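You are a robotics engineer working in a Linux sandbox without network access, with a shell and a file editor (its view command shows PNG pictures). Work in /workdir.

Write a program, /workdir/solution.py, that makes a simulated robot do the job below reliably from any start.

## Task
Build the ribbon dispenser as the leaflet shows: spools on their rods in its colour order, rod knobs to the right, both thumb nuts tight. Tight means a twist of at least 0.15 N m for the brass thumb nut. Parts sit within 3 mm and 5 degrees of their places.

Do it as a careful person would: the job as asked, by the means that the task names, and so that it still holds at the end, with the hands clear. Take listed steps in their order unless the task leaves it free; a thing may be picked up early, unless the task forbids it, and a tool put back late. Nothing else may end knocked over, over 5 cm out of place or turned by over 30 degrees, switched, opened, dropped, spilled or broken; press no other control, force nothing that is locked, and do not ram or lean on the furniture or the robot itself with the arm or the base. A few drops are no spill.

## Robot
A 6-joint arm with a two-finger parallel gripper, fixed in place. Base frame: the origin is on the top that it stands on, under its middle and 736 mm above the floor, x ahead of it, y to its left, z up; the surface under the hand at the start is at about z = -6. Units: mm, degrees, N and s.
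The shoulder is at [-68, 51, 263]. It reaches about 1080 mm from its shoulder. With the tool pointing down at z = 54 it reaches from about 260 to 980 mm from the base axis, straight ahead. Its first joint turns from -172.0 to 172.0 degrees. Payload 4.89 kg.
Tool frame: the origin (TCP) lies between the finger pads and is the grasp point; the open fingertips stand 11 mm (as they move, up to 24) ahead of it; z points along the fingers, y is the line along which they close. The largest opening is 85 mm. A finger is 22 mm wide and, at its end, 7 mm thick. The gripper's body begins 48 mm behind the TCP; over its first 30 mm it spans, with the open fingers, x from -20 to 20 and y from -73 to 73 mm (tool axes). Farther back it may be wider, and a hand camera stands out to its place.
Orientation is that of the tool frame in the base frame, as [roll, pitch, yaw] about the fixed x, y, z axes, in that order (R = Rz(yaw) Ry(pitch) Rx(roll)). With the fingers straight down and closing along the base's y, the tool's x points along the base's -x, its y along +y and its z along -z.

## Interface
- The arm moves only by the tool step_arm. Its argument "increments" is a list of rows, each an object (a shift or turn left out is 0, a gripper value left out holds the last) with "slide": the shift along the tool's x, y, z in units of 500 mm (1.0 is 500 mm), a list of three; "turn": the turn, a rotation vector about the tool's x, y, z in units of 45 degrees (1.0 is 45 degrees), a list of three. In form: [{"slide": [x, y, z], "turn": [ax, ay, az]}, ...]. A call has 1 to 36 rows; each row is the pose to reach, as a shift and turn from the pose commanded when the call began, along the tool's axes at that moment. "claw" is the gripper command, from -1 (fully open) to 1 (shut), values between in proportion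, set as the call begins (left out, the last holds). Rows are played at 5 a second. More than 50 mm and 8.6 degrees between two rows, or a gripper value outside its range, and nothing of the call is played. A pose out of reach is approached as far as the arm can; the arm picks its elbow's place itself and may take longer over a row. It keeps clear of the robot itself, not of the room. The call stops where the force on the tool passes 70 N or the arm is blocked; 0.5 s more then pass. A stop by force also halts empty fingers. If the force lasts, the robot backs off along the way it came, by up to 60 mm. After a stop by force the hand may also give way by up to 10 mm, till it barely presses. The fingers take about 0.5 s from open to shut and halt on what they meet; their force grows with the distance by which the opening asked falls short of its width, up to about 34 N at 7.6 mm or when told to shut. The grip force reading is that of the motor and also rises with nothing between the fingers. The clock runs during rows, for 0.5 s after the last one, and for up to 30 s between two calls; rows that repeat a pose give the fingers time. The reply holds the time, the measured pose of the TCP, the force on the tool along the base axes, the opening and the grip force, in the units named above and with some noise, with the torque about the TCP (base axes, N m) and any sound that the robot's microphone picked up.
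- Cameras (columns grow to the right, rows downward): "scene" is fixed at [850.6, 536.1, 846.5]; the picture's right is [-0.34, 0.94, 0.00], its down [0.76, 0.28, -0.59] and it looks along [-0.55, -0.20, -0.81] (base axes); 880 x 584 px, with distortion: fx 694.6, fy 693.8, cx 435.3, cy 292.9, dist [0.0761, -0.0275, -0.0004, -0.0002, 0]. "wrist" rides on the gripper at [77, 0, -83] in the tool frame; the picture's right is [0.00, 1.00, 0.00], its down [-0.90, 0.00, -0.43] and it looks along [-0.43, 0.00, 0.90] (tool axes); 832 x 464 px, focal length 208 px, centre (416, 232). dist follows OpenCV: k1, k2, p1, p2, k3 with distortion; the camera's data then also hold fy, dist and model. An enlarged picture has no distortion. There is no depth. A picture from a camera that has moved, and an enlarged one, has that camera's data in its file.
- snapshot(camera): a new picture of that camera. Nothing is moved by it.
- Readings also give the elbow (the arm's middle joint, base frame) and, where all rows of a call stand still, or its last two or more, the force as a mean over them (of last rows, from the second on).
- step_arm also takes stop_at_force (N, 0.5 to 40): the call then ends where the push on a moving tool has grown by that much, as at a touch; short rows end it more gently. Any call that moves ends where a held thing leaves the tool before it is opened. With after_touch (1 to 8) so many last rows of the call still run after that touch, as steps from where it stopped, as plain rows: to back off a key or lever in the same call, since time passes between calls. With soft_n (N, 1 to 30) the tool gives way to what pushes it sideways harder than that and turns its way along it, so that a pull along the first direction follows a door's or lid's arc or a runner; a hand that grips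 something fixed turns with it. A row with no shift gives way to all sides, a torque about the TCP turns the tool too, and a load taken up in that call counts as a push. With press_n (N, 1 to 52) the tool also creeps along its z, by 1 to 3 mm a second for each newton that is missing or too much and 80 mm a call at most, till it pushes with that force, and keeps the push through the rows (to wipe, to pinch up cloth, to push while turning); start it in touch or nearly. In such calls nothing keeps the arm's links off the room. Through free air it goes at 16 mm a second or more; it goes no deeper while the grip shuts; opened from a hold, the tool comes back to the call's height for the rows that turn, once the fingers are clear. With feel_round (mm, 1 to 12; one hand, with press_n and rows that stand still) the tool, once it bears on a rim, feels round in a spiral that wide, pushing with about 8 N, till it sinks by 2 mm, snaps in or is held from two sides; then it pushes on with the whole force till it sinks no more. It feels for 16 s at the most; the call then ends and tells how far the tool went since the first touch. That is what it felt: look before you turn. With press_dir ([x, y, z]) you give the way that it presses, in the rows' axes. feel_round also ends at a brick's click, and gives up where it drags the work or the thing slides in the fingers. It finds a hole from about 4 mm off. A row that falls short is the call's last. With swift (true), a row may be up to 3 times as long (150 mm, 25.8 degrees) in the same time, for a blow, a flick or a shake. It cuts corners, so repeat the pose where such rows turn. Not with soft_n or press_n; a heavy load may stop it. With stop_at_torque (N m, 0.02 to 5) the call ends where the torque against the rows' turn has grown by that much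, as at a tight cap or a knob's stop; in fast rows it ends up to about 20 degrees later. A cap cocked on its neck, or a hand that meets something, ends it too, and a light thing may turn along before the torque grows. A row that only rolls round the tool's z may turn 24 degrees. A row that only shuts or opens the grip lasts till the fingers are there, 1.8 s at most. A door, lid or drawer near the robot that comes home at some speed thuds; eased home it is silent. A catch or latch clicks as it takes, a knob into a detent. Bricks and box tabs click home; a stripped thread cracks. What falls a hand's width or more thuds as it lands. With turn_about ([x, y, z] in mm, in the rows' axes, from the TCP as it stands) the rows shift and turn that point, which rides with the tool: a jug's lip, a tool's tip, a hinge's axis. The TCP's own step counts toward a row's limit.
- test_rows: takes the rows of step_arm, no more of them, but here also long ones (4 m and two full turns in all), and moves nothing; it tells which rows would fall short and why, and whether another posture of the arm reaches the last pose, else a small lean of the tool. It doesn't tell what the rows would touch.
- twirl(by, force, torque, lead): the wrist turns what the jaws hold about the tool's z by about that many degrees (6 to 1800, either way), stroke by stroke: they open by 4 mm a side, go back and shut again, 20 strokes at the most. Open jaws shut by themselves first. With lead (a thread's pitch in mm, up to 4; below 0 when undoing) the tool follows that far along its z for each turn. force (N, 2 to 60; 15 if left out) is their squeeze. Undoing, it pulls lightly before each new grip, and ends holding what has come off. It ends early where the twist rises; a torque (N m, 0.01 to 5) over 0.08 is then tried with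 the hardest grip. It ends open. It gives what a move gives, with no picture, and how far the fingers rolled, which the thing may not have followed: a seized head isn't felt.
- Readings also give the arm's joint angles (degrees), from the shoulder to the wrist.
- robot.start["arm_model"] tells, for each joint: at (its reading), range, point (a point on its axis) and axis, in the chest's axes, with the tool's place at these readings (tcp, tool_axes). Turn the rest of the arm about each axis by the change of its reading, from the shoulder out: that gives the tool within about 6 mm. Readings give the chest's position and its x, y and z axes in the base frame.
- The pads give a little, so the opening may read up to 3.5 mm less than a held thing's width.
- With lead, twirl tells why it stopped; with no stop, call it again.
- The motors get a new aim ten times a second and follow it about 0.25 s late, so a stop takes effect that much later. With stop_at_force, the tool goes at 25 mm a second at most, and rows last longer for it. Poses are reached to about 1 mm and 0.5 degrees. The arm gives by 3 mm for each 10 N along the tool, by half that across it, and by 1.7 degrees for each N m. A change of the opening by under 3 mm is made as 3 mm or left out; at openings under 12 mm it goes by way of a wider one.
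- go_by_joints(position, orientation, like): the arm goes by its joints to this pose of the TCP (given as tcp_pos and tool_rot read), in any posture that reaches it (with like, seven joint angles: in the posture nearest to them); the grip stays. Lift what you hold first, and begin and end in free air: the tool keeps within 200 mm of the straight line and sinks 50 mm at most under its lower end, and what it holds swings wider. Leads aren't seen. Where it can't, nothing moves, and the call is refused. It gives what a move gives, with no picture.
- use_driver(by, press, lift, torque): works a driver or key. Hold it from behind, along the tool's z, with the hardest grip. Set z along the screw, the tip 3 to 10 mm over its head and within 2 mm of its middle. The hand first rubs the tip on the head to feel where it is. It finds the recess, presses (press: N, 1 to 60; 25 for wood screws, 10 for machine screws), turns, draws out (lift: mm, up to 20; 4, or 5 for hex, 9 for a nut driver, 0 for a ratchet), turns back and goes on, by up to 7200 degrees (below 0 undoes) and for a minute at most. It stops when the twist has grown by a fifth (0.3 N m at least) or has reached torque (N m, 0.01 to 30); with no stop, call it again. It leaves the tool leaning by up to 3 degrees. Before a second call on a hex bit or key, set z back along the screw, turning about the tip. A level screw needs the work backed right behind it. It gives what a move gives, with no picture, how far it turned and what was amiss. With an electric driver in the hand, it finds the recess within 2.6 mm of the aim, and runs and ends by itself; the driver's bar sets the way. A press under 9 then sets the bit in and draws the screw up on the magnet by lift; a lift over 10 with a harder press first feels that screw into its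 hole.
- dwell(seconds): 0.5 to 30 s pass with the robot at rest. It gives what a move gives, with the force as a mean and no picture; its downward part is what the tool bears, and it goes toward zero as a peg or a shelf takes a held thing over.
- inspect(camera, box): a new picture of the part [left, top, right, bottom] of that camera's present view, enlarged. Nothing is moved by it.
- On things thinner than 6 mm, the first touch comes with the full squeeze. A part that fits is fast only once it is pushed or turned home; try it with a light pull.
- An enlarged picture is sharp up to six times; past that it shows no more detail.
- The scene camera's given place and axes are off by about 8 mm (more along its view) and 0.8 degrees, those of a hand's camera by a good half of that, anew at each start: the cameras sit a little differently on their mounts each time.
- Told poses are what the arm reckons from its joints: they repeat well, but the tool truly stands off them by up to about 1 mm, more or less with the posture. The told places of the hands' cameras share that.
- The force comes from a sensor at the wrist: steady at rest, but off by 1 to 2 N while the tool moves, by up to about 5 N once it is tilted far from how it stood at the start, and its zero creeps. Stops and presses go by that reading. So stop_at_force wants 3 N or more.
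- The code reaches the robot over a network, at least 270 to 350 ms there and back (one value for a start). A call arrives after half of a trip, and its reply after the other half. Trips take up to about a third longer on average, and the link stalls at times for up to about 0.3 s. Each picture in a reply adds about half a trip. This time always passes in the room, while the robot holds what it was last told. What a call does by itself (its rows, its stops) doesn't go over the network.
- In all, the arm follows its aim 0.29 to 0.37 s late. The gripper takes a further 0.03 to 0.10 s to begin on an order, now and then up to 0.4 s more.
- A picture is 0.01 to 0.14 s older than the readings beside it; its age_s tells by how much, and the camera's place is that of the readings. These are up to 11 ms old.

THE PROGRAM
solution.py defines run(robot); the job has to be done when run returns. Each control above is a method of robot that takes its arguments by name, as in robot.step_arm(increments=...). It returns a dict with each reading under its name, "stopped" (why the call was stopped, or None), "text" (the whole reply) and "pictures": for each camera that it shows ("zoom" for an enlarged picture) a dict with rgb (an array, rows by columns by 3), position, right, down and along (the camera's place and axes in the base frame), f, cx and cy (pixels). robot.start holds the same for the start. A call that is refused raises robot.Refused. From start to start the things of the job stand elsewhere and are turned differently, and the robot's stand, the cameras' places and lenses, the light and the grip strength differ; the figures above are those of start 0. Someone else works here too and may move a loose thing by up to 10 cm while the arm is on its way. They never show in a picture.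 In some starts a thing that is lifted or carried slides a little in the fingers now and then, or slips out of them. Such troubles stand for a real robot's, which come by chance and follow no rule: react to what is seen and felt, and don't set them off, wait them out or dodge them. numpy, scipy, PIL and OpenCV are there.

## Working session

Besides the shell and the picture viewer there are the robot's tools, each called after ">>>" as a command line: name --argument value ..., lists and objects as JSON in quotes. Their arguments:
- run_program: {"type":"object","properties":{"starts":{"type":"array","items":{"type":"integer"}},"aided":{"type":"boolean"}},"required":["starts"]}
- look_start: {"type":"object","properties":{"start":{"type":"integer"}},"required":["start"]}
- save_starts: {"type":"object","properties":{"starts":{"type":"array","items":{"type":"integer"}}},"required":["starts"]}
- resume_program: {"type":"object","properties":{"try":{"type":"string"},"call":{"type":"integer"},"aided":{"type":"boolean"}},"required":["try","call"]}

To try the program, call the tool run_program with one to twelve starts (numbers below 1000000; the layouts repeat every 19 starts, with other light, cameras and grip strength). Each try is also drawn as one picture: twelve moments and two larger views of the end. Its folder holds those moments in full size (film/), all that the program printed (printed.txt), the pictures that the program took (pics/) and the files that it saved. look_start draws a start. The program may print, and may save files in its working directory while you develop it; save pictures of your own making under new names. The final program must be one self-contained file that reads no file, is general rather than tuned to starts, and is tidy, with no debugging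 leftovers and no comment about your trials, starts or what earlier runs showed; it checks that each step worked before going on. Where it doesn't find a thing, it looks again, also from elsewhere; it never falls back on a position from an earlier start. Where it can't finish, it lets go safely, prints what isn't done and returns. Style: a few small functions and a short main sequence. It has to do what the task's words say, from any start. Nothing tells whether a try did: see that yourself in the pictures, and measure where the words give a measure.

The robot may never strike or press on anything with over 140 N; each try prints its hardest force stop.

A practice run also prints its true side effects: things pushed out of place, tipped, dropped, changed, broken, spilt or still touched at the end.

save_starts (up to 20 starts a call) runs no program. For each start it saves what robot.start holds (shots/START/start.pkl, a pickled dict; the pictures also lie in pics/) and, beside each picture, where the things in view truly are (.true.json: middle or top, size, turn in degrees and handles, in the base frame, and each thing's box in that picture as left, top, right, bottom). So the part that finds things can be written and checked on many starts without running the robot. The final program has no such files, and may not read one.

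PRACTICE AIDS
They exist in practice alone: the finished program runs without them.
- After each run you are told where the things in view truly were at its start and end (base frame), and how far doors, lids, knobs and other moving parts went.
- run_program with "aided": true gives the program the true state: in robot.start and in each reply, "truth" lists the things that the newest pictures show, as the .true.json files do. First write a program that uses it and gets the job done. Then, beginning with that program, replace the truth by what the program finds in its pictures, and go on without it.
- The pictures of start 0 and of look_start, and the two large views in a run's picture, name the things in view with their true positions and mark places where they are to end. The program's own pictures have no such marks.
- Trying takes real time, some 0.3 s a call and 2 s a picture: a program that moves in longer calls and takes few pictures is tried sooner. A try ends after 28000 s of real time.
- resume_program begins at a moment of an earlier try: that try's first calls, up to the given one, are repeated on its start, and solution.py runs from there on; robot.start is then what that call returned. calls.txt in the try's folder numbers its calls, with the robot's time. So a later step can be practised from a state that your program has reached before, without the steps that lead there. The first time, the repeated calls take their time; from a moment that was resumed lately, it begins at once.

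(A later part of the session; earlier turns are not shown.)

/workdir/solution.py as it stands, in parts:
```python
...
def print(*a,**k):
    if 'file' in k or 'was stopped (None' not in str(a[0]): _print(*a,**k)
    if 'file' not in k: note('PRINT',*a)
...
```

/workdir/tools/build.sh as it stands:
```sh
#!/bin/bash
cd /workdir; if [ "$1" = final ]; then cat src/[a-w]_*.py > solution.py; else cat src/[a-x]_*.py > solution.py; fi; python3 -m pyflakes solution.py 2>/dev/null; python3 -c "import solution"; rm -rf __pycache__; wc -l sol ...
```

```bash
cd /workdir && grep -h "look_at_base<fit_spool" runs/055_*/debug.txt | cut -c1-160 | head -40; grep -h "lower<fit_spool" runs/055_*/debug.txt | cut -c1-200 | head -20
```

```text
  FIT v29 look_at_base<fit_spool 0.88 [-0.6  0.3 25.2] d [-0.6  0.9  0.2  0.   0.   0.4] -true dispenser  [-0.7  0.9  0.4] tilt 0
  FIT v38 look_at_base<fit_spool 0.87 [-0.5 -0.1 25.1] d [ 0.1 -0.3  0.1  0.   0.  -0.2] -true dispenser  [-0.6  0.5  0.2] tilt 0
  FIT v48 look_at_base<fit_spool 0.92 [-0.6  0.  25. ] d [-0.1  0.1  0.   0.   0.  -0.1] -true dispenser  [-0.7  0.6  0.2] tilt 0
  FIT v69 look_at_base<fit_spool 0.85 [-0.7 -0.1 25.1] d [-0.3  0.1  0.1  0.   0.  -0. ] -true dispenser  [-0.9  0.5  0.3] tilt 0
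  FIT v78 look_at_base<fit_spool 0.85 [-0.4  0.1 25.1] d [0.3 0.2 0.1 0.  0.  0. ] -true dispenser  [-0.6  0.7  0.2] tilt 0
  FIT v94 look_at_base<fit_spool 0.75 [-0.6 -0.  25. ] d [-0.2 -0.1  0.   0.   0.  -0. ] -true dispenser  [-0.8  0.6  0.2] tilt 0
  FIT v34 look_at_base<fit_spool 0.86 [-0.2 -0.1 25.3] d [-0.3 -0.1  0.3  0.   0.  -0.1] -true dispenser  [ 0.6 -0.1  0. ] tilt 0
  FIT v43 look_at_base<fit_spool 0.84 [-0.1 -0.6 25.2] d [ 0.1 -0.5  0.2  0.   0.  -0. ] -true dispenser  [ 0.7 -0.6 -0.1] tilt 0
  FIT v53 look_at_base<fit_spool 0.84 [-0.5 -0.2 25.2] d [-0.4  0.3  0.2  0.   0.   0.4] -true dispenser  [ 0.3 -0.2 -0. ] tilt 0
  FIT v75 look_at_base<fit_spool 0.88 [ 0.3 -0.3 25.1] d [ 0.3 -0.4  0.1  0.   0.  -0.1] -true dispenser  [ 1.  -0.3 -0.1] tilt 0
  FIT v84 look_at_base<fit_spool 0.82 [-0.5 -0.2 25.1] d [-0.8  0.1  0.1  0.   0.   0.3] -true dispenser  [ 0.3 -0.2 -0.2] tilt 0
  FIT v94 look_at_base<fit_spool 0.85 [-0.7 -0.3 25.1] d [-0.2 -0.1  0.1  0.   0.  -0.2] -true dispenser  [ 0.  -0.3 -0.2] tilt 0
  FIT v29 look_at_base<fit_spool 0.91 [ 0.3  0.  25.2] d [0.4 0.2 0.2 0.  0.  0.1] -true dispenser  [0.5 0.8 0.7] tilt 0
  FIT v38 look_at_base<fit_spool 0.93 [-0.1 -0.2 25.2] d [-0.4 -0.2  0.2  0.   0.   0.1] -true dispenser  [0.1 0.6 0.6] tilt 0
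  FIT v54 look_at_base<fit_spool 0.91 [-0.2 -0.1 25.3] d [-0.1  0.   0.3  0.   0.  -0.2] -true dispenser  [-0.   0.7  0.7] tilt 0
  FIT v76 look_at_base<fit_spool 0.89 [ 0.2  0.4 25. ] d [ 0.1  0.6  0.   0.   0.  -0. ] -true dispenser  [0.4 1.2 0.5] tilt 0
  FIT v85 look_at_base<fit_spool 0.86 [-0.3  0.1 25.2] d [-0.5 -0.3  0.2  0.   0.   0. ] -true dispenser  [-0.1  0.9  0.6] tilt 0
  FIT v95 look_at_base<fit_spool 0.80 [-0.4 -0.1 25.1] d [-0.1 -0.3  0.1  0.   0.  -0. ] -true dispenser  [-0.2  0.7  0.5] tilt 0
    #103 t240 lower<fit_spool [-25.7  47.   62.1] F [ 0.6 -0.1  0.6] Tz 0.01 op 51.5 STOP
    #140 t317 lower<fit_spool [-2.4 46.5 62.2] F [ 0.1 -0.6  0.6] Tz 0.01 op 51.5 STOP
    #182 t408 lower<fit_spool [21.9 47.  62.5] F [-0.1 -0.5  0.7] Tz 0.01 op 51.2 STOP
    #264 t571 lower<fit_spool [-24.7 -17.2  61.9] F [ 0.1 -1.1 -0.1] Tz 0.02 op 51.5 STOP
    #304 t651 lower<fit_spool [ -4.2 -17.7  61. ] F [-0.1 -0.5  0.3] Tz 0.02 op 50.7 STOP
    #365 t802 lower<fit_spool [ 21.7 -17.2  61.5] F [-0.8 -0.6  0.1] Tz -0.01 op 50.7 STOP
    #119 t285 lower<fit_spool [-24.   47.1  62. ] F [-0.3  0.3  1.1] Tz 0.01 op 51.6 STOP
    #157 t369 lower<fit_spool [-1.8 46.5 62.6] F [-0.1  0.1  2.2] Tz 0.01 op 50.8 STOP
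    #196 t455 lower<fit_spool [21.9 47.5 62.7] F [0.2 0.1 2. ] Tz 0.0 op 50.8 STOP
    #273 t608 lower<fit_spool [-24.6 -17.3  61.3] F [-0.3  0.1  1.7] Tz -0.02 op 50.8 STOP
    #310 t684 lower<fit_spool [ -1.5 -16.6  62.2] F [ 0.  -0.4  1.9] Tz 0.0 op 51.3 STOP
    #350 t761 lower<fit_spool [ 22.1 -16.3  60.3] F [-0.  -0.8  2.3] Tz 0.01 op 50.8 STOP
    #105 t238 lower<fit_spool [-24.3  47.1  62.6] F [ 0.  -0.4  0.6] Tz 0.0 op 51.5 STOP
    #143 t320 lower<fit_spool [-2.3 47.2 62.7] F [ 0.1 -0.4  0.7] Tz 0.01 op 51.5 STOP
    #200 t452 lower<fit_spool [22.6 46.8 62.5] F [-0.3  0.5  1. ] Tz 0.02 op 52.1 STOP
    #279 t599 lower<fit_spool [-23.9 -16.7  61.9] F [ 0.9 -0.5  0.3] Tz 0.04 op 51.2 STOP
    #316 t671 lower<fit_spool [ -0.4 -17.   62.7] F [0.9 0.3 0.1] Tz 0.06 op 51.5 STOP
    #354 t752 lower<fit_spool [ 23.1 -17.2  61.5] F [ 0.5 -0.1  0.1] Tz 0.04 op 51.2 STOP
```

```bash
cd /workdir && sed -n 325,356p runs/055_start4082/debug.txt | cut -c1-220; ls runs/055_start4082/pics | sed -n 84,100p; sed -n 334,338p runs/055_start4082/calls.txt | cut -c1-400
```

```text
  SURVEY v87 nut[ -13 -148] nut[  35 -150]
    #343 t738 travel<views_of [ 56.7 -92.1 163.5] F [ 0.  -0.3  0.2] Tz 0.02 op 85.1 
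    #346 t742 travel<views_of [ 107.2 -102.3  135.9] F [ 0.4 -0.6 -1.1] Tz 0.0 op 85.1 
    #349 t748 travel<views_of [  -6.4 -178.2  112.7] F [-0.5 -1.5 -1.3] Tz 0.02 op 85.1 
  EXAMINE v88 yellow [ 12. -78.  49.] h-1 [-1.  0.  0.] true [ 11. -77.  48.]t90
  PICK yellow grip 0 [ 11.4 -85.2  61.5] [178.  30.  -1.   0.]
    #352 t779 travel<hover_over [ 11.  -84.6 116.6] F [-0.6 -0.7 -0.9] Tz -0.01 op 72.5 
  FIT v91 hover_over<pick 1.00 [ 10.9 -77.8  48.2] d [ 0.7  0.1 -0.6  0.1 -0.6  0. ] -true yellow rib [ 0.1 -0.5  0.4] tilt 90
    #354 t781 pick<pick [ 10.7 -85.3 111.1] F [-0.6 -1.1 -1.1] Tz -0.01 op 72.5 
    #355 t785 move_exactly<pick [ 10.6 -85.   60.7] F [-0.5 -1.  -1. ] Tz 0.0 op 72.5 
    #356 t786 grip<pick [ 10.6 -85.   60.7] F [-0.7 -1.  -1. ] Tz 0.0 op 50.7 
  FIT v92 pick<pick 0.99 [ 10.9 -77.5  48. ] d [ 0.4 -0.1  0.  -0.  -0.2 -0. ] -true yellow rib [ 0.1 -0.1  0.1] tilt 90
    #359 t791 carry<fit_spool [ 10.9 -87.   70.3] F [-0.7 -1.1 -1.4] Tz 0.0 op 50.7 
  FIT v93 look_at_held<carry 0.98 [ 11.1 -83.   56.5] d [ 0.   0.2  0.   0.  -0.   0. ] -true yellow rib [0.2 0.3 0.6] tilt 90
  FIT v93 look_at_held<carry 0.98 [ 11.2 -83.1  56.5] d [-0.1  0.2 -0.1 -0.   0.   0. ] -true yellow rib [0.3 0.3 0.7] tilt 90
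  FIT v94 look_at_base<fit_spool 0.75 [-0.6 -0.  25. ] d [-0.2 -0.1  0.   0.   0.  -0. ] -true dispenser  [-0.8  0.6  0.2] tilt 0
    #362 t795 move_exactly<guide [ 22.3 -78.9  68.7] F [-0.4 -1.1 -1. ] Tz 0.01 op 50.7 
    #363 t799 move_exactly<guide [ 21.9 -16.7  68.8] F [-0.5 -1.3 -1.3] Tz -0.01 op 50.7 
    #364 t800 move_exactly<guide [ 21.5 -17.3  65.1] F [-0.3 -1.  -1.2] Tz 0.02 op 50.7 
    #365 t802 lower<fit_spool [ 21.7 -17.2  61.5] F [-0.8 -0.6  0.1] Tz -0.01 op 50.7 STOP
    #366 t804 grip<release [ 21.6 -17.4  61.6] F [-0.6 -1.2 -0.5] Tz -0.01 op 56.0 
    #367 t806 release<fit_spool [ 21.  -33.  119.7] F [-0.1 -0.4 -1.5] Tz -0.01 op 56.0 
  FIT v95 misfit<is_seated 0.96 [ 20.1 -12.6  48.2] d [-0.1 -0.5  1.7 -0.2  0.8 -0. ] -true yellow rib [-2.3  0.5  1.4] tilt 90
  FIT v96 misfit<is_seated 0.96 [-26.3 -13.7  48.1] d [-0.3  0.7  1.1  0.   0.3  0. ] -true pink ribbo [-0.7  0.4  1.3] tilt 90
  FIT v97 misfit<is_seated 0.89 [ -5.1 -13.2  48.1] d [-0.1  0.1  3.  -0.1  0.7  0. ] -true red ribbon [-1.5 -0.5  1.3] tilt 90
STEP fit_rod -13 9 call 367
    #372 t812 travel<views_of [290.7  57.5 241.6] F [-0.2 -0.4 -0.8] Tz -0.01 op 84.8 
  SURVEY v98 bar[255  54] rod[200  51]
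  PICK rod grip 0 [199.6 -13.4  31.1] [88.9 20.  -0.4  0. ]
    #375 t823 travel<hover_over [199.5 -14.1  85.9] F [-0.7 -1.1 -0.8] Tz -0.01 op 31.9 
  FIT v99 hover_over<pick 0.77 [199.4  51.3  17. ] d [ 0.4  0.1  0.   0.   0.  -0. ] -true spool rod [0.3 0.6 0.1] tilt 90
    #377 t825 pick<pick [199.5 -14.   81.9] F [-0.3 -1.  -0.5] Tz 0.02 op 31.9 
165_zoom.png
174_zoom.json
174_zoom.png
175_zoom.json
175_zoom.png
178_zoom.json
178_zoom.png
183_zoom.json
183_zoom.png
187_zoom.json
187_zoom.png
191_zoom.json
191_zoom.png
200_zoom.json
200_zoom.png
205_zoom.json
205_zoom.png
334 713.9 s inspect
335 714.8 s test_rows
336 722.6 s step_arm
337 724.6 s step_arm
338 727.7 s step_arm
```

```bash
cd /workdir && cat src/e_bench.py src/d_arm.py
```

```text
# ---------------------------------------------------------------- the bench

TRAVEL_HEIGHT = 150.0
LOOKOUTS = (-190, -30), (0, -100), (190, -30), (290, -110), (290, 40), (0, 40), (-260, 20), (-230, -150)
BASE_VIEWS = ((0, 0, 0, -90), (0, 0, 35, -90), (130, 0, 0, -90), (0, -130, 0, 0),
              (0, 0, 0, 0), (0, 0, 35, 90), (130, 0, 0, 90))                # x, y, lean, swing
PAIRS = "panel", "rod", "nut"
STUDS = shift(-50, -70), shift(50, -70)
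LEAFLET = shift(0, 330), (260, 150, 270)


def gaze(target, distance, lean, swing=0.0):
    """A tool pose from which the camera has a target in view."""
    return shift(*target[:3, 3]) @ pointing(homeward(target) + swing, lean) @ shift(0.6 * lean - 35, 0, 83 - distance)


class Bench:
    """What the robot knows of the work: where the dispenser and the parts are, and what the hand holds."""

    def __init__(self, robot):
        self.arm = Arm(robot)
        self.board = self.base = None       # the dispenser's frame, as first seen and now
        self.loose, self.racks = [], []
        self.built = []                     # parts with their poses in the dispenser's frame
        self.held = None
        self.lost = {}                      # by name, where a part was last if it fell or was missed
        self.upset = set()                  # the names of parts that may no longer lie as they were laid out
        self.failed_grips = []              # tool poses that were chosen but have not given a hold
        self.overview = None

    def on_board(self, pose):
        return shift(*pose[:2, 3], self.board[2, 3]) @ turn(z=bearing(pose[:, 0]))

    def over_base(self, points):
        return (abs(apply(inv(self.base), points)[..., :2]) < BASE.half[:2]).all(-1).any()

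    def solids(self):
        """The poses and half sizes of the built parts, then of the loose ones."""
        built = [(self.base @ part.pose, part.kind.half) for part in self.built]
        return built + [(part.pose, part.kind.half) for part in self.loose]

    def clearance(self, points, own=None):
        """How near points come to anything but the board and the part at own."""
        solids = [solid for solid in self.solids() if own is None or apart(solid[0], own) > 8] + self.racks
        solids += [(self.base, BASE.half), (self.board @ LEAFLET[0], LEAFLET[1])]
        solids += [(self.base @ stud, (5, 5, 50)) for stud in STUDS]
        return min(distances(points, *solid).min() for solid in solids)

    def could_lie(self, part):
        """Tells whether a part would neither float nor be sunk into something."""
        points = apply(part.pose, body_points(part.kind.half))
        room, height = self.clearance(points, part.pose), points[:, 2].min() - self.board[2, 3]
        return height > -10 and room > (-20 if part.kind is PANEL else -12) and min(room, height) < 7

    def look(self, middle, half):
        view = self.arm.look(middle, half)
        view.screens = self.solids()
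        if self.held:
            view.screens.append((self.arm.pose @ self.held.pose, self.held.part.kind.half))
        return view

    def travel(self, goal, **options):
        """Goes up, across and down to a goal."""
        height = max(self.board[2, 3] + TRAVEL_HEIGHT, min(self.arm.aim[2, 3], goal[2, 3]))
        first, last = (shift(z=max(height - pose[2, 3], 0)) @ pose for pose in (self.arm.aim, goal))
        self.arm.move(first, first, last, last, goal, **options)

    def views_of(self, ground, reach, *ways):
        """Yields views of the board from those of these distances, leans and swings that are free and in reach."""
        for goal in (gaze(ground, *way) for way in ways):
            if self.clearance(apply(goal, hand_points(85))) > -20 and self.arm.can_reach(shift(z=40) @ goal, goal):
                self.travel(goal, opening=85)
                yield self.arm.look(ground, (reach, reach, 0))

    def sight_base(self):
        """Finds the base roughly with the scene camera, and takes the hand over it, high above the leaflet."""
        height, width = self.arm.robot.start["pictures"]["scene"]["rgb"].shape[:2]
        self.arm.move(shift(z=380 - self.arm.aim[2, 3]) @ self.arm.aim, opening=85)
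        for swing in (0, 35, -70):
            self.arm.move(turn(z=swing) @ self.arm.aim)
            view = View(self.arm.robot.inspect(camera="scene", box=[0, 0, width, height])["pictures"]["zoom"])
            share, pose = find_base(view, np.array([400.0, 0, 0]), 600, (5, 5, 6, 0, 0, 2))
            if share > 0.8:
                self.board = self.base = pose
                return self.arm.move(shift(z=380 - pose[2, 3]) @ gaze(pose, 83, 0, -90))
        raise Trouble("the base is not in sight")

    def calibrate(self):
        """Finds the base and the true mount of the hand's camera from several views of the base."""
        middle, views, poses = self.base @ shift(z=22), [], []
        for x, y, lean, swing in BASE_VIEWS:
            self.arm.move(gaze(middle @ shift(x, y), 200, lean, swing))
            views.append(self.arm.look(middle, (130, 130, 0)))
            share, pose = find_base(views[-1], self.base[:3, 3], 120, (5, 5, 8, 1, 1, 2))
            if share < 0.6:
                raise Trouble("the base is not where it was seen")
            poses.append(pose)
        terms = np.vstack([np.c_[np.eye(3), -view.pose[:3, :3]] for view in views])
        places = np.linalg.lstsq(terms, np.concatenate([pose[:3, 3] for pose in poses]), rcond=None)[0]
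        for view in views:
            view.pose = view.pose @ shift(*places[3:])
        pose = refine(views, BASE.shape, shift(*places[:3]) @ turn(z=bearing(poses[-1][:, 0])),
                      (5, 5, 5, 0, 0, 2), (4, 2, 1, 0.7), mount_spread=(5, 5, 5, 1, 1, 1))
        if min(support(view, BASE.shape, pose) for view in views) < 0.72:
            self.base = self.on_board(poses[-1])
            raise Trouble("the views of the base do not agree")
        self.board = self.base = pose
        self.arm.mount = inv(views[0].told) @ views[0].pose

    def look_at_base(self):
        """Measures the base afresh, as it is loose."""
        view = self.look(self.base @ shift(z=22), (115, 135, 0))
        for play in (1.5, 6):
            share, pose = fit(view, BASE.shape, self.on_board(self.base), (play, play, 0.2, 0, 0, play / 2))
            if share > 0.6 and apart(pose, self.base) < 2 * play:
                self.base = pose
                return
        self.travel(gaze(self.base, 330, 0))
        view = self.look(self.base, (230, 230, 0))
        view.screens, others = [], view.screens[len(self.built):]
        pose = find_base(view, self.on_board(self.base)[:3, 3], 130, (3, 3, 3, 0, 0, 2))[1]
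        view.screens = [(pose @ part.pose, part.kind.half) for part in self.built] + others
        if support(view, BASE.shape, pose) > 0.7:
            self.base = self.on_board(pose)
        raise Trouble("the base is not where it was")

    def survey(self, spot):
        """Looks down on a spot; notes and returns the loose parts round it."""
        ground = self.on_board(spot)
        view = next(self.views_of(ground, 185, (340, 15), (300, 0), (280, 30), (260, -15), (300, 30, -90)), None)
        if not view:
            return []
        seen = [part for part in find_parts(view, ground[:3, 3], 180) if not self.over_base(part.pose[:3, 3])]

        def outdated(old):
            gone = apart(old.pose, ground) < 150 and view.shows(apply(old.pose, old.kind.shape[:, :3])).all()
            return gone or any(apart(old.pose, new.pose) < 22 or old.name == new.name in RIBBONS for new in seen)

        self.loose, self.overview = seen + [part for part in self.loose if not outdated(part)], view
        return seen

    def examine(self, name, spot, others):
        """Looks from several sides for a part that may lie in any way near a spot; notes and returns it."""
        ground = self.on_board(spot)
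        ways = (250, 5), (250, 30), (230, 35, -90), (240, -15), (230, 35, 90), (230, 30, -45)
        views = list(itertools.islice(self.views_of(ground, 130, *ways), 3))
        if len(views) < 2:
            return None
        for view in views:
            view.screens = self.solids()[:len(self.built)]
        part = next(filter(self.could_lie, find_fallen(views, name, spot, ground[:3, 3], others)), None)
        if part:
            self.loose = [old for old in self.loose if old.name != name or apart(old.pose, part.pose) > 22]
            self.lost[name] = part.pose
        return part

    def locate(self, name):
        """Looks for a part where it was last seen, then all over the board."""
        known = sorted((part.pose for part in self.loose if part.name == name), key=lambda pose: apart(pose, self.base))
        others = [self.base @ part.pose for part in self.built if part.name == name]
        spots = known + [self.board @ shift(*place) for place in LOOKOUTS]
        if name in self.lost:
            spots, others = [self.lost[name]] + spots, (others + known)[:1] if name in PAIRS else []
            self.upset.add(name)
        for spot in [] if name in self.upset else spots:
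            found = [part for part in self.survey(spot) if part.name == name]
            if found:
                return min(found, key=lambda part: apart(part.pose, spot))
        for spot in spots:
            hints = [part.pose for part in self.survey(spot)
                     if part.name == name and all(apart(part.pose, other) > 15 for other in others)]
            for place in hints + [spot]:
                part = self.examine(name, place, others)
                if part:
                    return part
        raise Trouble("the part is not to be found")


# ---------------------------------------------------------------- the arm

FIRST_AXIS, WRIST_OFFSET, HAND_LENGTH = np.array([60.0, 0.0]), 134.0, 256.0


class Trouble(Exception):
    """A step has not worked."""


def homeward(pose):
    """The heading at which the last joint stands in the middle of its range, at a pose's place."""
    spoke = pose[:2, 3] - FIRST_AXIS
    return bearing(spoke) + 180 - np.degrees(np.arcsin(WRIST_OFFSET / max(norm(spoke), WRIST_OFFSET)))


def heading_and_tilt(pose):
    """A tool pose's heading, counted from where the last joint is centred, and its tilt as a rotation vector."""
    axis = np.cross((0, 0, -1), pose[:3, 2])
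    tilt = unit(axis) * np.degrees(np.arctan2(norm(axis), -pose[2, 2]))
    home = homeward(pose)
    return np.r_[home + wrap(bearing((turn(*-tilt) @ pose)[:, 0]) - home), tilt]


def uncramped(pose):
    """A tool pose, shifted outward if the wrist is so near that the arm would meet the robot's body."""
    wrist = apply(pose, (0, 0, -HAND_LENGTH))
    spoke, least = wrist[:2] - FIRST_AXIS, 285 + 0.45 * max(275 - wrist[2], 0)
    return shift(*unit(spoke) * max(least - norm(spoke), 0)) @ pose


def line_of_poses(start, goal, step):
    a, b = (np.r_[pose[:3, 3], heading_and_tilt(pose)] for pose in (start, goal))
    count = int(max(norm(b[:3] - a[:3]) / step, (abs(b[3] - a[3]) + norm(b[4:] - a[4:])) / 8.4)) + 1
    poses = [start]
    for p in np.linspace(a, b, count + 1)[1:]:
        way = between(poses[-1], uncramped(shift(*p[:3]) @ turn(*p[4:]) @ pointing(p[3])))
        poses += list(poses[-1] @ offset(np.linspace(0 * way, way, int(norm(way[:3]) / step) + 2)[1:]))
    return poses[1:]


def path_through(poses, step):
    path = [poses[0]]
    for goal in poses[1:]:
        path += line_of_poses(path[-1], uncramped(goal), step)
    return path[1:]


def rows_of(steps):
    return [{"slide": (step[:3] / 500).tolist(), "turn": (step[3:] / 45).tolist()} for step in steps]


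class Arm:
    """Moves to poses given in the base frame and takes pictures with the hand's camera."""

    def __init__(self, robot):
        self.robot, self.reply = robot, robot.start
        self.aim = self.pose
        self.lens = View(robot.start["pictures"]["wrist"])
        self.camera, self.mount = inv(self.pose) @ self.lens.told, np.eye(4)

    @property
    def pose(self):
        pose = shift(*self.reply["tcp_pos"])
        pose[:3, :3] = Rotation.from_euler("xyz", self.reply["tool_rot"], degrees=True).as_matrix()
        return pose

    @property
    def opening(self):
        return self.reply["opening"]

    def can_reach(self, *goals):
        poses, steps = path_through((self.aim, *goals), 45), [np.zeros(6)]
        for pose in poses[::-(len(poses) // 36 + 1)][::-1]:
            step = between(self.aim, pose)
            if norm(step[3:] - steps[-1][3:]) > 180:
                step[3:] -= 360 * unit(step[3:])
            steps.append(step)
        try:
            return "every row is in reach" in self.robot.test_rows(increments=rows_of(steps[1:]))["text"]
        except self.robot.Refused:
            return False

    def play(self, steps, opening=None, **options):
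        """Plays shifts and turns from the present aim; tells whether something stopped them."""
        if opening is not None:
            options["claw"] = 1 - 2 * opening / 85
        try:
            self.reply = self.robot.step_arm(increments=rows_of(steps), **options)
        except self.robot.Refused as refusal:
            raise Trouble("a move was refused") from refusal
        short = "out of reach" in self.reply["text"]
        self.aim = self.pose if short or self.reply["stopped"] else self.aim @ offset(steps[-1])
        if short:
            raise Trouble("a pose is out of reach")
        return bool(self.reply["stopped"])

    def go(self, *goals, step=45.0, **options):
        """Goes through goals on straight lines and comes to rest; tells whether something stopped it."""
        poses = path_through((self.aim, *goals), step)
        poses += poses[-1:] * 2
        while poses:
            steps = [between(self.aim, pose) for pose in poses[:36]]
            steps = list(itertools.takewhile(lambda six: norm(six[3:]) < 170, steps))
            if self.play(steps, **options):
                return True
            poses = poses[len(steps):]
        error = between(self.aim, self.pose)
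        self.aim = self.aim @ offset(error if norm(error[:3]) > 1.5 else error / 2)
        return False

    def move(self, *goals, **options):
        """Goes through goals that should be free."""
        if self.go(*goals, **options):
            raise Trouble(f"a move was stopped ({self.reply['stopped']})")

    def move_exactly(self, goal, **options):
        """Goes to a goal gently, and once more while the joints have come to rest beside it."""
        for _ in range(4):
            self.move(goal, step=5, stop_at_force=5, **options)
            if norm(between(goal, self.pose)[:3]) < 0.7:
                return

    def nudge(self, direction, distance):
        """Goes a short way, and makes up for what the joints fall short of it or overrun it."""
        start = self.pose[:3, 3]
        for _ in range(5):
            rest = distance - (self.pose[:3, 3] - start) @ direction
            if abs(rest) < 0.3 or self.go(shift(*rest * direction) @ self.aim, step=3, stop_at_force=4):
                return

    def grip(self, opening):
        self.play(np.zeros((2, 6)), opening)

    def look(self, middle, half):
        """An enlarged picture of a space of this half size round a pose."""
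        self.lens.pose = self.pose @ self.camera @ self.mount
        corners = self.lens.project(apply(middle, unit(block(*[(-1, 0, 1)] * 3)) * half))
        size = np.array(self.lens.rgb.shape[1::-1])
        low = np.clip(corners.min(0), 0, size - 80)
        high = np.clip(corners.max(0), low + 80, size)
        reply = self.robot.inspect(camera="wrist", box=[int(value) for value in (*low, *high)])
        view = View(reply["pictures"]["zoom"], self.mount)
        view.hide(apply(self.pose, solid) for solid in finger_solids(self.opening))
        return view
```

```bash
cd /workdir && tools/build.sh final && wc -l solution.py && awk 'length>120' solution.py | head; grep -n -i "debug\|trial\|start [0-9]\|truth\|open(\|savez\|imwrite\|TODO" solution.py; python3 -c "
import ast,sys,re
src=open('solution.py').read()
t=ast.parse(src)
names=[n.name for n in ast.walk(t) if isinstance(n,(ast.FunctionDef,ast.ClassDef))]
for n in ast.walk(t):
    if isinstance(n,ast.Import):
        names+= [a.asname or a.name for a in n.names]
    if isinstance(n,ast.ImportFrom):
        names+= [a.asname or a.name for a in n.names]
for n in t.body:
    if isinstance(n,ast.Assign):
        names+=[x.id for tg in n.targets for x in ast.walk(tg) if isinstance(x,ast.Name)]
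print([n for n in names if len(re.findall(r'\b'+n+r'\b',src))<2])
"; cp solution.py /tmp/final_056.py; sed -n 1,120p solution.py
```

```text
1480 solution.py
1480 solution.py
['run']
"""Builds the ribbon dispenser as its leaflet shows.

Parts are found by matching their edges in pictures. Poses are 4 x 4 matrices in the robot's base
frame (mm, degrees). The dispenser's own frame lies under the middle of its base, with x to the
right and y to the back.
"""
import itertools
from collections import Counter, namedtuple
from contextlib import suppress
from dataclasses import dataclass

import cv2
import numpy as np
from numpy.linalg import inv, norm
from scipy.optimize import least_squares
from scipy.spatial.transform import Rotation


# ---------------------------------------------------------------- poses

def shift(x=0.0, y=0.0, z=0.0):
    pose = np.eye(4)
    pose[:3, 3] = x, y, z
    return pose


def turn(x=0.0, y=0.0, z=0.0):
    """A turn by the rotation vector (x, y, z)."""
    pose = np.eye(4)
    pose[:3, :3] = Rotation.from_rotvec([x, y, z], degrees=True).as_matrix()
    return pose


def offset(six):
    """The pose, or poses, of three shifts and a rotation vector."""
    six = np.asarray(six, float)
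    pose = np.tile(np.eye(4), six.shape[:-1] + (1, 1))
    pose[..., :3, :3] = Rotation.from_rotvec(six[..., 3:], degrees=True).as_matrix()
    pose[..., :3, 3] = six[..., :3]
    return pose


def between(a, b):
    """The three shifts and the rotation vector that lead from a to b, in a's axes."""
    step = inv(a) @ b
    return np.r_[step[:3, 3], Rotation.from_matrix(step[:3, :3]).as_rotvec(degrees=True)]


def apply(pose, points):
    return np.asarray(points) @ pose[:3, :3].T + pose[:3, 3]


def unit(vectors):
    return vectors / (norm(vectors, axis=-1, keepdims=True) + 1e-9)


def wrap(angle):
    return (angle + 180) % 360 - 180


def bearing(vector):
    return np.degrees(np.arctan2(vector[1], vector[0]))


def apart(a, b):
    """The level distance between two poses."""
    return norm(a[:2, 3] - b[:2, 3])


# ---------------------------------------------------------------- shapes
# A shape is a table of points on edges: place, direction, the normals of the two faces that meet
# there and, for the outline of a round shaft, its signed radius.

def edge(a, b, face=(0, 0, 1), other=(0, 0, 1), radius=0.0):
    a, b = np.array(a, float), np.array(b, float)
    count = max(1, round(norm(b - a) / 4))
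    return np.array([np.r_[a + (b - a) * (i + 0.5) / count, unit(b - a), face, other, radius]
                     for i in range(count)])


def outline(corners, z, up=1, sides=False):
    """A closed line, counter-clockwise, on a face that looks up or down."""
    rows = []
    for a, b in zip(corners, np.roll(corners, -1, 0)):
        other = unit(np.array([b[1] - a[1], a[0] - b[0], 0])) if sides else (0, 0, up)
        rows.append(edge((*a, z), (*b, z), (0, 0, up), other))
    return np.vstack(rows)


def prism(corners, low, high):
    return np.vstack([outline(corners, high, 1, True), outline(corners, low, -1, True)])


def circle(radius, x=0.0, y=0.0):
    angles = np.linspace(0, 2 * np.pi, 8 + 4 * int(radius / 3), endpoint=False)
    return np.c_[np.cos(angles), np.sin(angles)] * radius / np.cos(angles[1] / 2) + (x, y)


def rectangle(length, width, x=0.0, y=0.0):
    return np.array([(-1, -1), (1, -1), (1, 1), (-1, 1)]) * (length / 2, width / 2) + (x, y)


def moved(shape, pose):
    turned = (shape[:, 3:12].reshape(-1, 3) @ pose[:3, :3].T).reshape(-1, 9)
    return np.c_[apply(pose, shape[:, :3]), turned, shape[:, 12]]


def block(xs, ys, zs):
    return np.array(list(itertools.product(xs, ys, zs)), float)


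def distances(points, pose, half):
    """How far points lie outside a solid: a box, or a cylinder where two of its half sizes are equal."""
    local = abs(apply(inv(pose), points))
    pair = [axis for axis in range(3) if half.count(half[axis]) == 2]
    if pair:
        local[..., pair] = norm(local[..., pair], axis=-1, keepdims=True)
    return (local - half).max(-1)
```

>>> run_program --starts '[4111,4125,4152,4161,4184,4205]'

```text
start 4111: the program ran to its end; ended at 1303 s after 625 calls; force stops 0; side effects: none; picture: runs/056_start4111/film.png
truly, at the start (base frame, mm): green side panel middle [350.0, -111.0, 29.0], turned -48.0 degrees; green side panel middle [388.0, -151.0, 29.0], turned -48.0 degrees; spool rod middle [576.0, -371.0, 15.0], turned 132.0 degrees; spool rod middle [614.0, -411.0, 15.0], turned 132.0 degrees; pink ribbon spool middle [242.0, -170.0, 9.0], turned -48.0 degrees; red ribbon spool middle [545.0, -523.0, 9.0], turned -48.0 degrees; yellow ribbon spool middle [414.0, -506.0, 9.0], turned -48.0 degrees; teal ribbon spool middle [217.0, -297.0, 9.0], turned 18.0 degrees; purple ribbon spool middle [481.0, -453.0, 9.0], turned -48.0 degrees; blue ribbon spool middle [306.0, -233.0, 9.0], turned -48.0 degrees; guide bar middle [654.0, -450.0, 14.0], turned 42.0 degrees; brass thumb nut middle [290.0, -349.0, 5.0], turned -132.0 degrees; brass thumb nut middle [394.0, -438.0, 5.0], turned 46.0 degrees; leaflet middle [597.0, -40.0, 124.0], turned -46.0 degrees; dispenser base middle [441.0, -299.0, 23.0], turned -48.0 degrees
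truly, at the end (base frame, mm): green side panel middle [427.0, -257.0, 35.0], turned -48.0 degrees; green side panel middle [481.0, -317.0, 35.0], turned -48.0 degrees; spool rod middle [480.0, -270.0, 51.0], turned -138.0 degrees; spool rod middle [434.0, -310.0, 51.0], turned -138.0 degrees; pink ribbon spool middle [416.0, -291.0, 49.0], turned -138.0 degrees; red ribbon spool middle [432.0, -307.0, 49.0], turned 42.0 degrees; yellow ribbon spool middle [446.0, -323.0, 49.0], turned -138.0 degrees; teal ribbon spool middle [461.0, -250.0, 49.0], turned -138.0 degrees; purple ribbon spool middle [477.0, -267.0, 49.0], turned -138.0 degrees; blue ribbon spool middle [492.0, -284.0, 49.0], turned -138.0 degrees; guide bar middle [390.0, -345.0, 32.0], turned 132.0 degrees; brass thumb nut middle [423.0, -382.0, 44.0], turned -141.0 degrees; brass thumb nut middle [356.0, -308.0, 44.0], turned 33.0 degrees; dispenser base middle [441.0, -298.0, 23.0], turned -48.0 degrees; cream work board middle [423.0, -316.0, 3.0], turned -48.0 degrees; leaflet middle [597.0, -40.0, 124.0], turned -46.0 degrees
teal spool: the part is not where it was.
teal spool: a pose is out of reach.
The dispenser is built.

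start 4125: the program ran to its end; ended at 1175 s after 598 calls; force stops 0; side effects: none; picture: runs/056_start4125/film.png
truly, at the start (base frame, mm): green side panel middle [134.0, 360.0, 37.0], turned 43.0 degrees; green side panel middle [174.0, 397.0, 37.0], turned 43.0 degrees; spool rod middle [391.0, 588.0, 22.0], turned -137.0 degrees; spool rod middle [431.0, 626.0, 22.0], turned -137.0 degrees; pink ribbon spool middle [194.0, 252.0, 16.0], turned 43.0 degrees; red ribbon spool middle [543.0, 558.0, 16.0], turned 43.0 degrees; yellow ribbon spool middle [503.0, 417.0, 16.0], turned 154.0 degrees; teal ribbon spool middle [294.0, 173.0, 16.0], turned -9.0 degrees; purple ribbon spool middle [474.0, 494.0, 16.0], turned 43.0 degrees; blue ribbon spool middle [275.0, 291.0, 16.0], turned 18.0 degrees; guide bar middle [469.0, 667.0, 22.0], turned 133.0 degrees; brass thumb nut middle [372.0, 333.0, 13.0], turned -105.0 degrees; brass thumb nut middle [443.0, 333.0, 13.0], turned -145.0 degrees; cream work board middle [338.0, 434.0, 10.0], turned 43.0 degrees; dispenser base middle [321.0, 453.0, 30.0], turned 43.0 degrees
truly, at the end (base frame, mm): green side panel middle [279.0, 437.0, 43.0], turned 43.0 degrees; green side panel middle [339.0, 492.0, 43.0], turned 43.0 degrees; spool rod middle [292.0, 491.0, 58.0], turned -47.0 degrees; spool rod middle [333.0, 447.0, 58.0], turned -47.0 degrees; pink ribbon spool middle [313.0, 428.0, 57.0], turned 133.0 degrees; red ribbon spool middle [329.0, 443.0, 57.0], turned 133.0 degrees; yellow ribbon spool middle [345.0, 458.0, 57.0], turned 133.0 degrees; teal ribbon spool middle [272.0, 473.0, 57.0], turned 133.0 degrees; purple ribbon spool middle [288.0, 488.0, 57.0], turned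 133.0 degrees; blue ribbon spool middle [305.0, 503.0, 57.0], turned -47.0 degrees; guide bar middle [369.0, 402.0, 40.0], turned 43.0 degrees; brass thumb nut middle [332.0, 367.0, 52.0], turned -93.0 degrees; brass thumb nut middle [405.0, 435.0, 52.0], turned -155.0 degrees; dispenser base middle [320.0, 453.0, 30.0], turned 43.0 degrees; cream work board middle [338.0, 434.0, 10.0], turned 43.0 degrees; leaflet middle [174.0, 695.0, 132.0], turned 42.0 degrees
The dispenser is built.

start 4152: the program ran to its end; ended at 1455 s after 678 calls; force stops 0; side effects: none; picture: runs/056_start4152/film.png
truly, at the start (base frame, mm): green side panel middle [328.0, 201.0, 33.0], turned 5.0 degrees; green side panel middle [383.0, 206.0, 33.0], turned 5.0 degrees; spool rod middle [672.0, 223.0, 18.0], turned -175.0 degrees; spool rod middle [727.0, 228.0, 18.0], turned -175.0 degrees; pink ribbon spool middle [309.0, 79.0, 12.0], turned 5.0 degrees; red ribbon spool middle [773.0, 105.0, 12.0], turned 5.0 degrees; yellow ribbon spool middle [653.0, 11.0, 12.0], turned 159.0 degrees; teal ribbon spool middle [420.0, -55.0, 11.0], turned -9.0 degrees; purple ribbon spool middle [679.0, 97.0, 12.0], turned 5.0 degrees; blue ribbon spool middle [398.0, 92.0, 12.0], turned 5.0 degrees; guide bar middle [782.0, 237.0, 18.0], turned 95.0 degrees; brass thumb nut middle [467.0, 24.0, 9.0], turned -123.0 degrees; brass thumb nut middle [571.0, 42.0, 9.0], turned -106.0 degrees; dispenser base middle [533.0, 159.0, 26.0], turned 5.0 degrees; cream work board middle [535.0, 134.0, 6.0], turned 5.0 degrees
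truly, at the end (base frame, mm): green side panel middle [493.0, 172.0, 39.0], turned 5.0 degrees; green side panel middle [574.0, 179.0, 39.0], turned 5.0 degrees; spool rod middle [536.0, 206.0, 54.0], turned -85.0 degrees; spool rod middle [540.0, 146.0, 54.0], turned -85.0 degrees; pink ribbon spool middle [514.0, 144.0, 52.0], turned 95.0 degrees; red ribbon spool middle [536.0, 145.0, 52.0], turned -85.0 degrees; yellow ribbon spool middle [558.0, 147.0, 52.0], turned 95.0 degrees; teal ribbon spool middle [508.0, 204.0, 52.0], turned -85.0 degrees; purple ribbon spool middle [532.0, 206.0, 52.0], turned -85.0 degrees; blue ribbon spool middle [554.0, 208.0, 52.0], turned -85.0 degrees; guide bar middle [541.0, 89.0, 35.0], turned 5.0 degrees; brass thumb nut middle [590.0, 93.0, 47.0], turned -125.0 degrees; brass thumb nut middle [491.0, 84.0, 47.0], turned -148.0 degrees; dispenser base middle [535.0, 158.0, 26.0], turned 5.0 degrees; cream work board middle [535.0, 134.0, 6.0], turned 5.0 degrees; leaflet middle [567.0, 456.0, 128.0], turned 4.0 degrees
left panel: a move was stopped (stopped in row 3: the force on the tool changed by as much as was asked; the commanded pose now lies on the row's line, as far along as the tool got).
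guide bar: the part does not go in.
The dispenser is built.

start 4161: the program ran to its end; ended at 104 s after 42 calls; force stops 0; side effects: none; picture: runs/056_start4161/film.png
truly, at the start (base frame, mm): green side panel middle [134.0, 359.0, 29.0], turned 42.0 degrees; green side panel middle [174.0, 396.0, 29.0], turned 42.0 degrees; spool rod middle [394.0, 585.0, 14.0], turned -138.0 degrees; spool rod middle [434.0, 622.0, 14.0], turned -138.0 degrees; pink ribbon spool middle [192.0, 251.0, 8.0], turned 42.0 degrees; red ribbon spool middle [546.0, 553.0, 8.0], turned 42.0 degrees; yellow ribbon spool middle [529.0, 423.0, 8.0], turned 42.0 degrees; teal ribbon spool middle [338.0, 204.0, 8.0], turned -118.0 degrees; purple ribbon spool middle [476.0, 489.0, 8.0], turned 42.0 degrees; blue ribbon spool middle [255.0, 315.0, 8.0], turned 42.0 degrees; guide bar middle [473.0, 663.0, 14.0], turned 132.0 degrees; brass thumb nut middle [358.0, 281.0, 5.0], turned 78.0 degrees; brass thumb nut middle [398.0, 350.0, 5.0], turned -116.0 degrees; dispenser base middle [322.0, 450.0, 22.0], turned 42.0 degrees; cream work board middle [339.0, 432.0, 2.0], turned 42.0 degrees; leaflet middle [100.0, 621.0, 124.0], turned 38.0 degrees
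truly, at the end (base frame, mm): green side panel middle [134.0, 359.0, 29.0], turned 42.0 degrees; green side panel middle [174.0, 396.0, 29.0], turned 42.0 degrees; spool rod middle [394.0, 585.0, 14.0], turned -138.0 degrees; spool rod middle [434.0, 622.0, 14.0], turned -138.0 degrees; pink ribbon spool middle [192.0, 251.0, 8.0], turned 42.0 degrees; red ribbon spool middle [546.0, 553.0, 8.0], turned 42.0 degrees; yellow ribbon spool middle [529.0, 423.0, 8.0], turned 42.0 degrees; teal ribbon spool middle [338.0, 204.0, 8.0], turned -118.0 degrees; purple ribbon spool middle [476.0, 489.0, 8.0], turned 42.0 degrees; blue ribbon spool middle [255.0, 315.0, 8.0], turned 42.0 degrees; guide bar middle [473.0, 663.0, 14.0], turned 132.0 degrees; brass thumb nut middle [358.0, 281.0, 5.0], turned 78.0 degrees; brass thumb nut middle [398.0, 350.0, 5.0], turned -116.0 degrees; leaflet middle [100.0, 621.0, 124.0], turned 38.0 degrees; dispenser base middle [322.0, 450.0, 22.0], turned 42.0 degrees; cream work board middle [339.0, 432.0, 2.0], turned 42.0 degrees
right panel: a pose is out of reach.
right panel: a pose is out of reach.
right panel: a pose is out of reach.
right panel: a pose is out of reach.
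right panel: a pose is out of reach.
right panel: a pose is out of reach.
right panel: a pose is out of reach.
right panel: a pose is out of reach.
right panel: a pose is out of reach.
right panel: a pose is out of reach.
Not done: right panel, left panel, teal spool, purple spool, blue spool, rod of the teal spool's row, pink spool, red spool, yellow spool, rod of the pink spool's row, guide bar, left nut, right nut

start 4184: the program ran to its end; ended at 1342 s after 636 calls; force stops 0; side effects: none; picture: runs/056_start4184/film.png
truly, at the start (base frame, mm): green side panel middle [304.0, 226.0, 34.0], turned 7.0 degrees; green side panel middle [359.0, 232.0, 34.0], turned 7.0 degrees; spool rod middle [647.0, 257.0, 20.0], turned -173.0 degrees; spool rod middle [702.0, 263.0, 20.0], turned -173.0 degrees; pink ribbon spool middle [288.0, 103.0, 14.0], turned 7.0 degrees; red ribbon spool middle [752.0, 142.0, 14.0], turned 7.0 degrees; yellow ribbon spool middle [633.0, 38.0, 14.0], turned 18.0 degrees; teal ribbon spool middle [385.0, -18.0, 14.0], turned -174.0 degrees; purple ribbon spool middle [658.0, 131.0, 14.0], turned 7.0 degrees; blue ribbon spool middle [371.0, 82.0, 14.0], turned -86.0 degrees; guide bar middle [757.0, 274.0, 19.0], turned 97.0 degrees; brass thumb nut middle [451.0, 13.0, 10.0], turned -100.0 degrees; brass thumb nut middle [498.0, 52.0, 10.0], turned 127.0 degrees
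truly, at the end (base frame, mm): green side panel middle [468.0, 202.0, 40.0], turned 6.0 degrees; green side panel middle [548.0, 211.0, 40.0], turned 6.0 degrees; spool rod middle [510.0, 237.0, 56.0], turned -84.0 degrees; spool rod middle [517.0, 178.0, 56.0], turned -84.0 degrees; pink ribbon spool middle [490.0, 175.0, 54.0], turned -83.0 degrees; red ribbon spool middle [512.0, 177.0, 54.0], turned 97.0 degrees; yellow ribbon spool middle [534.0, 180.0, 54.0], turned 96.0 degrees; teal ribbon spool middle [482.0, 234.0, 54.0], turned 96.0 degrees; purple ribbon spool middle [505.0, 236.0, 54.0], turned 96.0 degrees; blue ribbon spool middle [527.0, 239.0, 54.0], turned 96.0 degrees; guide bar middle [518.0, 121.0, 37.0], turned -173.0 degrees; brass thumb nut middle [568.0, 126.0, 49.0], turned -105.0 degrees; brass thumb nut middle [468.0, 115.0, 49.0], turned 121.0 degrees; dispenser base middle [510.0, 190.0, 28.0], turned 6.0 degrees; cream work board middle [513.0, 165.0, 8.0], turned 7.0 degrees; leaflet middle [348.0, 439.0, 129.0], turned 9.0 degrees
blue spool: a move was stopped (stopped in row 16: the held thing left the tool; the commanded pose is now the measured one).
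The dispenser is built.

start 4205: the program ran to its end; ended at 1470 s after 675 calls; force stops 0; side effects: none; picture: runs/056_start4205/film.png
truly, at the start (base frame, mm): green side panel middle [318.0, 206.0, 35.0], turned 7.0 degrees; green side panel middle [372.0, 212.0, 35.0], turned 7.0 degrees; spool rod middle [661.0, 238.0, 20.0], turned -173.0 degrees; spool rod middle [715.0, 244.0, 20.0], turned -173.0 degrees; pink ribbon spool middle [302.0, 83.0, 14.0], turned 7.0 degrees; red ribbon spool middle [756.0, 103.0, 14.0], turned -110.0 degrees; yellow ribbon spool middle [676.0, 27.0, 14.0], turned 7.0 degrees; teal ribbon spool middle [380.0, -36.0, 14.0], turned 148.0 degrees; purple ribbon spool middle [671.0, 112.0, 14.0], turned 7.0 degrees; blue ribbon spool middle [388.0, 59.0, 14.0], turned 120.0 degrees; guide bar middle [770.0, 255.0, 20.0], turned 97.0 degrees; brass thumb nut middle [506.0, 17.0, 11.0], turned 7.0 degrees; brass thumb nut middle [576.0, 25.0, 11.0], turned 7.0 degrees; cream work board middle [526.0, 145.0, 8.0], turned 7.0 degrees; dispenser base middle [523.0, 170.0, 28.0], turned 7.0 degrees
truly, at the end (base frame, mm): green side panel middle [479.0, 181.0, 41.0], turned 5.0 degrees; green side panel middle [560.0, 189.0, 41.0], turned 5.0 degrees; spool rod middle [523.0, 216.0, 56.0], turned -85.0 degrees; spool rod middle [528.0, 155.0, 56.0], turned -85.0 degrees; pink ribbon spool middle [500.0, 153.0, 55.0], turned -85.0 degrees; red ribbon spool middle [522.0, 155.0, 55.0], turned -85.0 degrees; yellow ribbon spool middle [544.0, 157.0, 55.0], turned -85.0 degrees; teal ribbon spool middle [495.0, 213.0, 55.0], turned 95.0 degrees; purple ribbon spool middle [517.0, 216.0, 55.0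], turned -85.0 degrees; blue ribbon spool middle [539.0, 218.0, 55.0], turned -85.0 degrees; guide bar middle [528.0, 99.0, 38.0], turned -175.0 degrees; brass thumb nut middle [477.0, 94.0, 50.0], turned -6.0 degrees; brass thumb nut middle [577.0, 103.0, 50.0], turned -6.0 degrees; dispenser base middle [521.0, 168.0, 28.0], turned 5.0 degrees; cream work board middle [526.0, 145.0, 8.0], turned 7.0 degrees; leaflet middle [493.0, 454.0, 130.0], turned 10.0 degrees
right panel: the base is not in sight.
right panel: the base is not in sight.
right panel: a pose is out of reach.
right panel: a pose is out of reach.
right panel: a pose is out of reach.
right panel: a pose is out of reach.
right panel: a pose is out of reach.
right panel: a pose is out of reach.
right panel: a pose is out of reach.
teal spool: the part is not where it was.
The dispenser is built.
```

```bash
cd /workdir && cat runs/056_start4161/calls.txt | head -50; ls runs/056_start4161/pics runs/056_start4161; head -60 runs/056_start4205/calls.txt; ls runs/056_start4205/pics | head -40
```

```text
1 2.1 s step_arm
2 3.7 s step_arm
3 4.0 s inspect
4 11.6 s step_arm
5 12.0 s inspect
6 18.6 s step_arm
7 20.4 s step_arm
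8 22.0 s step_arm
9 22.4 s inspect
10 28.3 s step_arm
11 29.9 s step_arm
12 31.5 s step_arm
13 31.8 s inspect
14 37.6 s step_arm
15 39.2 s step_arm
16 40.9 s step_arm
17 41.2 s inspect
18 47.5 s step_arm
19 49.1 s step_arm
20 50.7 s step_arm
21 51.0 s inspect
22 56.9 s step_arm
23 58.5 s step_arm
24 60.1 s step_arm
25 60.4 s inspect
26 66.2 s step_arm
27 67.9 s step_arm
28 69.5 s step_arm
29 69.9 s inspect
30 75.9 s step_arm
31 77.5 s step_arm
32 79.1 s step_arm
33 79.4 s inspect
34 85.3 s step_arm
35 86.9 s step_arm
36 88.5 s step_arm
37 89.0 s inspect
38 94.8 s step_arm
39 96.4 s step_arm
40 97.9 s step_arm
41 98.3 s inspect
42 104.2 s step_arm
runs/056_start4161:
calls.txt
film
film.png
pics
printed.txt
solution.py

runs/056_start4161/pics:
000_scene.json
000_scene.png
000_wrist.json
000_wrist.png
003_zoom.json
003_zoom.png
006_zoom.json
006_zoom.png
011_zoom.json
011_zoom.png
016_zoom.json
016_zoom.png
021_zoom.json
021_zoom.png
026_zoom.json
026_zoom.png
031_zoom.json
031_zoom.png
036_zoom.json
036_zoom.png
041_zoom.json
041_zoom.png
046_zoom.json
046_zoom.png
051_zoom.json
051_zoom.png
1 1.6 s step_arm
2 3.2 s step_arm
3 3.5 s inspect
4 11.2 s step_arm
5 11.6 s inspect
6 20.1 s step_arm
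7 20.5 s inspect
8 26.9 s step_arm
9 28.4 s step_arm
10 28.8 s inspect
11 36.3 s step_arm
12 36.6 s inspect
13 45.1 s step_arm
14 45.5 s inspect
15 52.3 s step_arm
16 53.9 s step_arm
17 54.2 s inspect
18 62.0 s step_arm
19 62.3 s inspect
20 69.2 s step_arm
21 70.7 s step_arm
22 72.2 s step_arm
23 72.6 s inspect
24 79.9 s step_arm
25 80.2 s inspect
26 87.0 s step_arm
27 88.6 s step_arm
28 90.1 s step_arm
29 90.5 s inspect
30 97.7 s step_arm
31 98.1 s inspect
32 105.2 s step_arm
33 106.8 s step_arm
34 108.3 s step_arm
35 108.6 s inspect
36 115.5 s step_arm
37 115.9 s inspect
38 122.7 s step_arm
39 124.3 s step_arm
40 125.8 s step_arm
41 126.1 s inspect
42 133.1 s step_arm
43 133.4 s inspect
44 140.5 s step_arm
45 142.1 s step_arm
46 143.6 s step_arm
47 143.9 s inspect
48 151.0 s step_arm
49 151.3 s inspect
50 158.2 s step_arm
51 159.7 s step_arm
52 161.3 s step_arm
53 161.6 s inspect
54 168.6 s step_arm
55 168.9 s inspect
56 175.9 s step_arm
57 177.4 s step_arm
58 178.9 s step_arm
59 179.3 s inspect
60 186.4 s step_arm
000_scene.json
000_scene.png
000_wrist.json
000_wrist.png
003_zoom.json
003_zoom.png
006_zoom.json
006_zoom.png
009_zoom.json
009_zoom.png
013_zoom.json
013_zoom.png
016_zoom.json
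016_zoom.png
019_zoom.json
019_zoom.png
023_zoom.json
023_zoom.png
026_zoom.json
026_zoom.png
031_zoom.json
031_zoom.png
034_zoom.json
034_zoom.png
039_zoom.json
039_zoom.png
042_zoom.json
042_zoom.png
047_zoom.json
047_zoom.png
050_zoom.json
050_zoom.png
055_zoom.json
055_zoom.png
058_zoom.json
058_zoom.png
063_zoom.json
063_zoom.png
066_zoom.json
066_zoom.png
```

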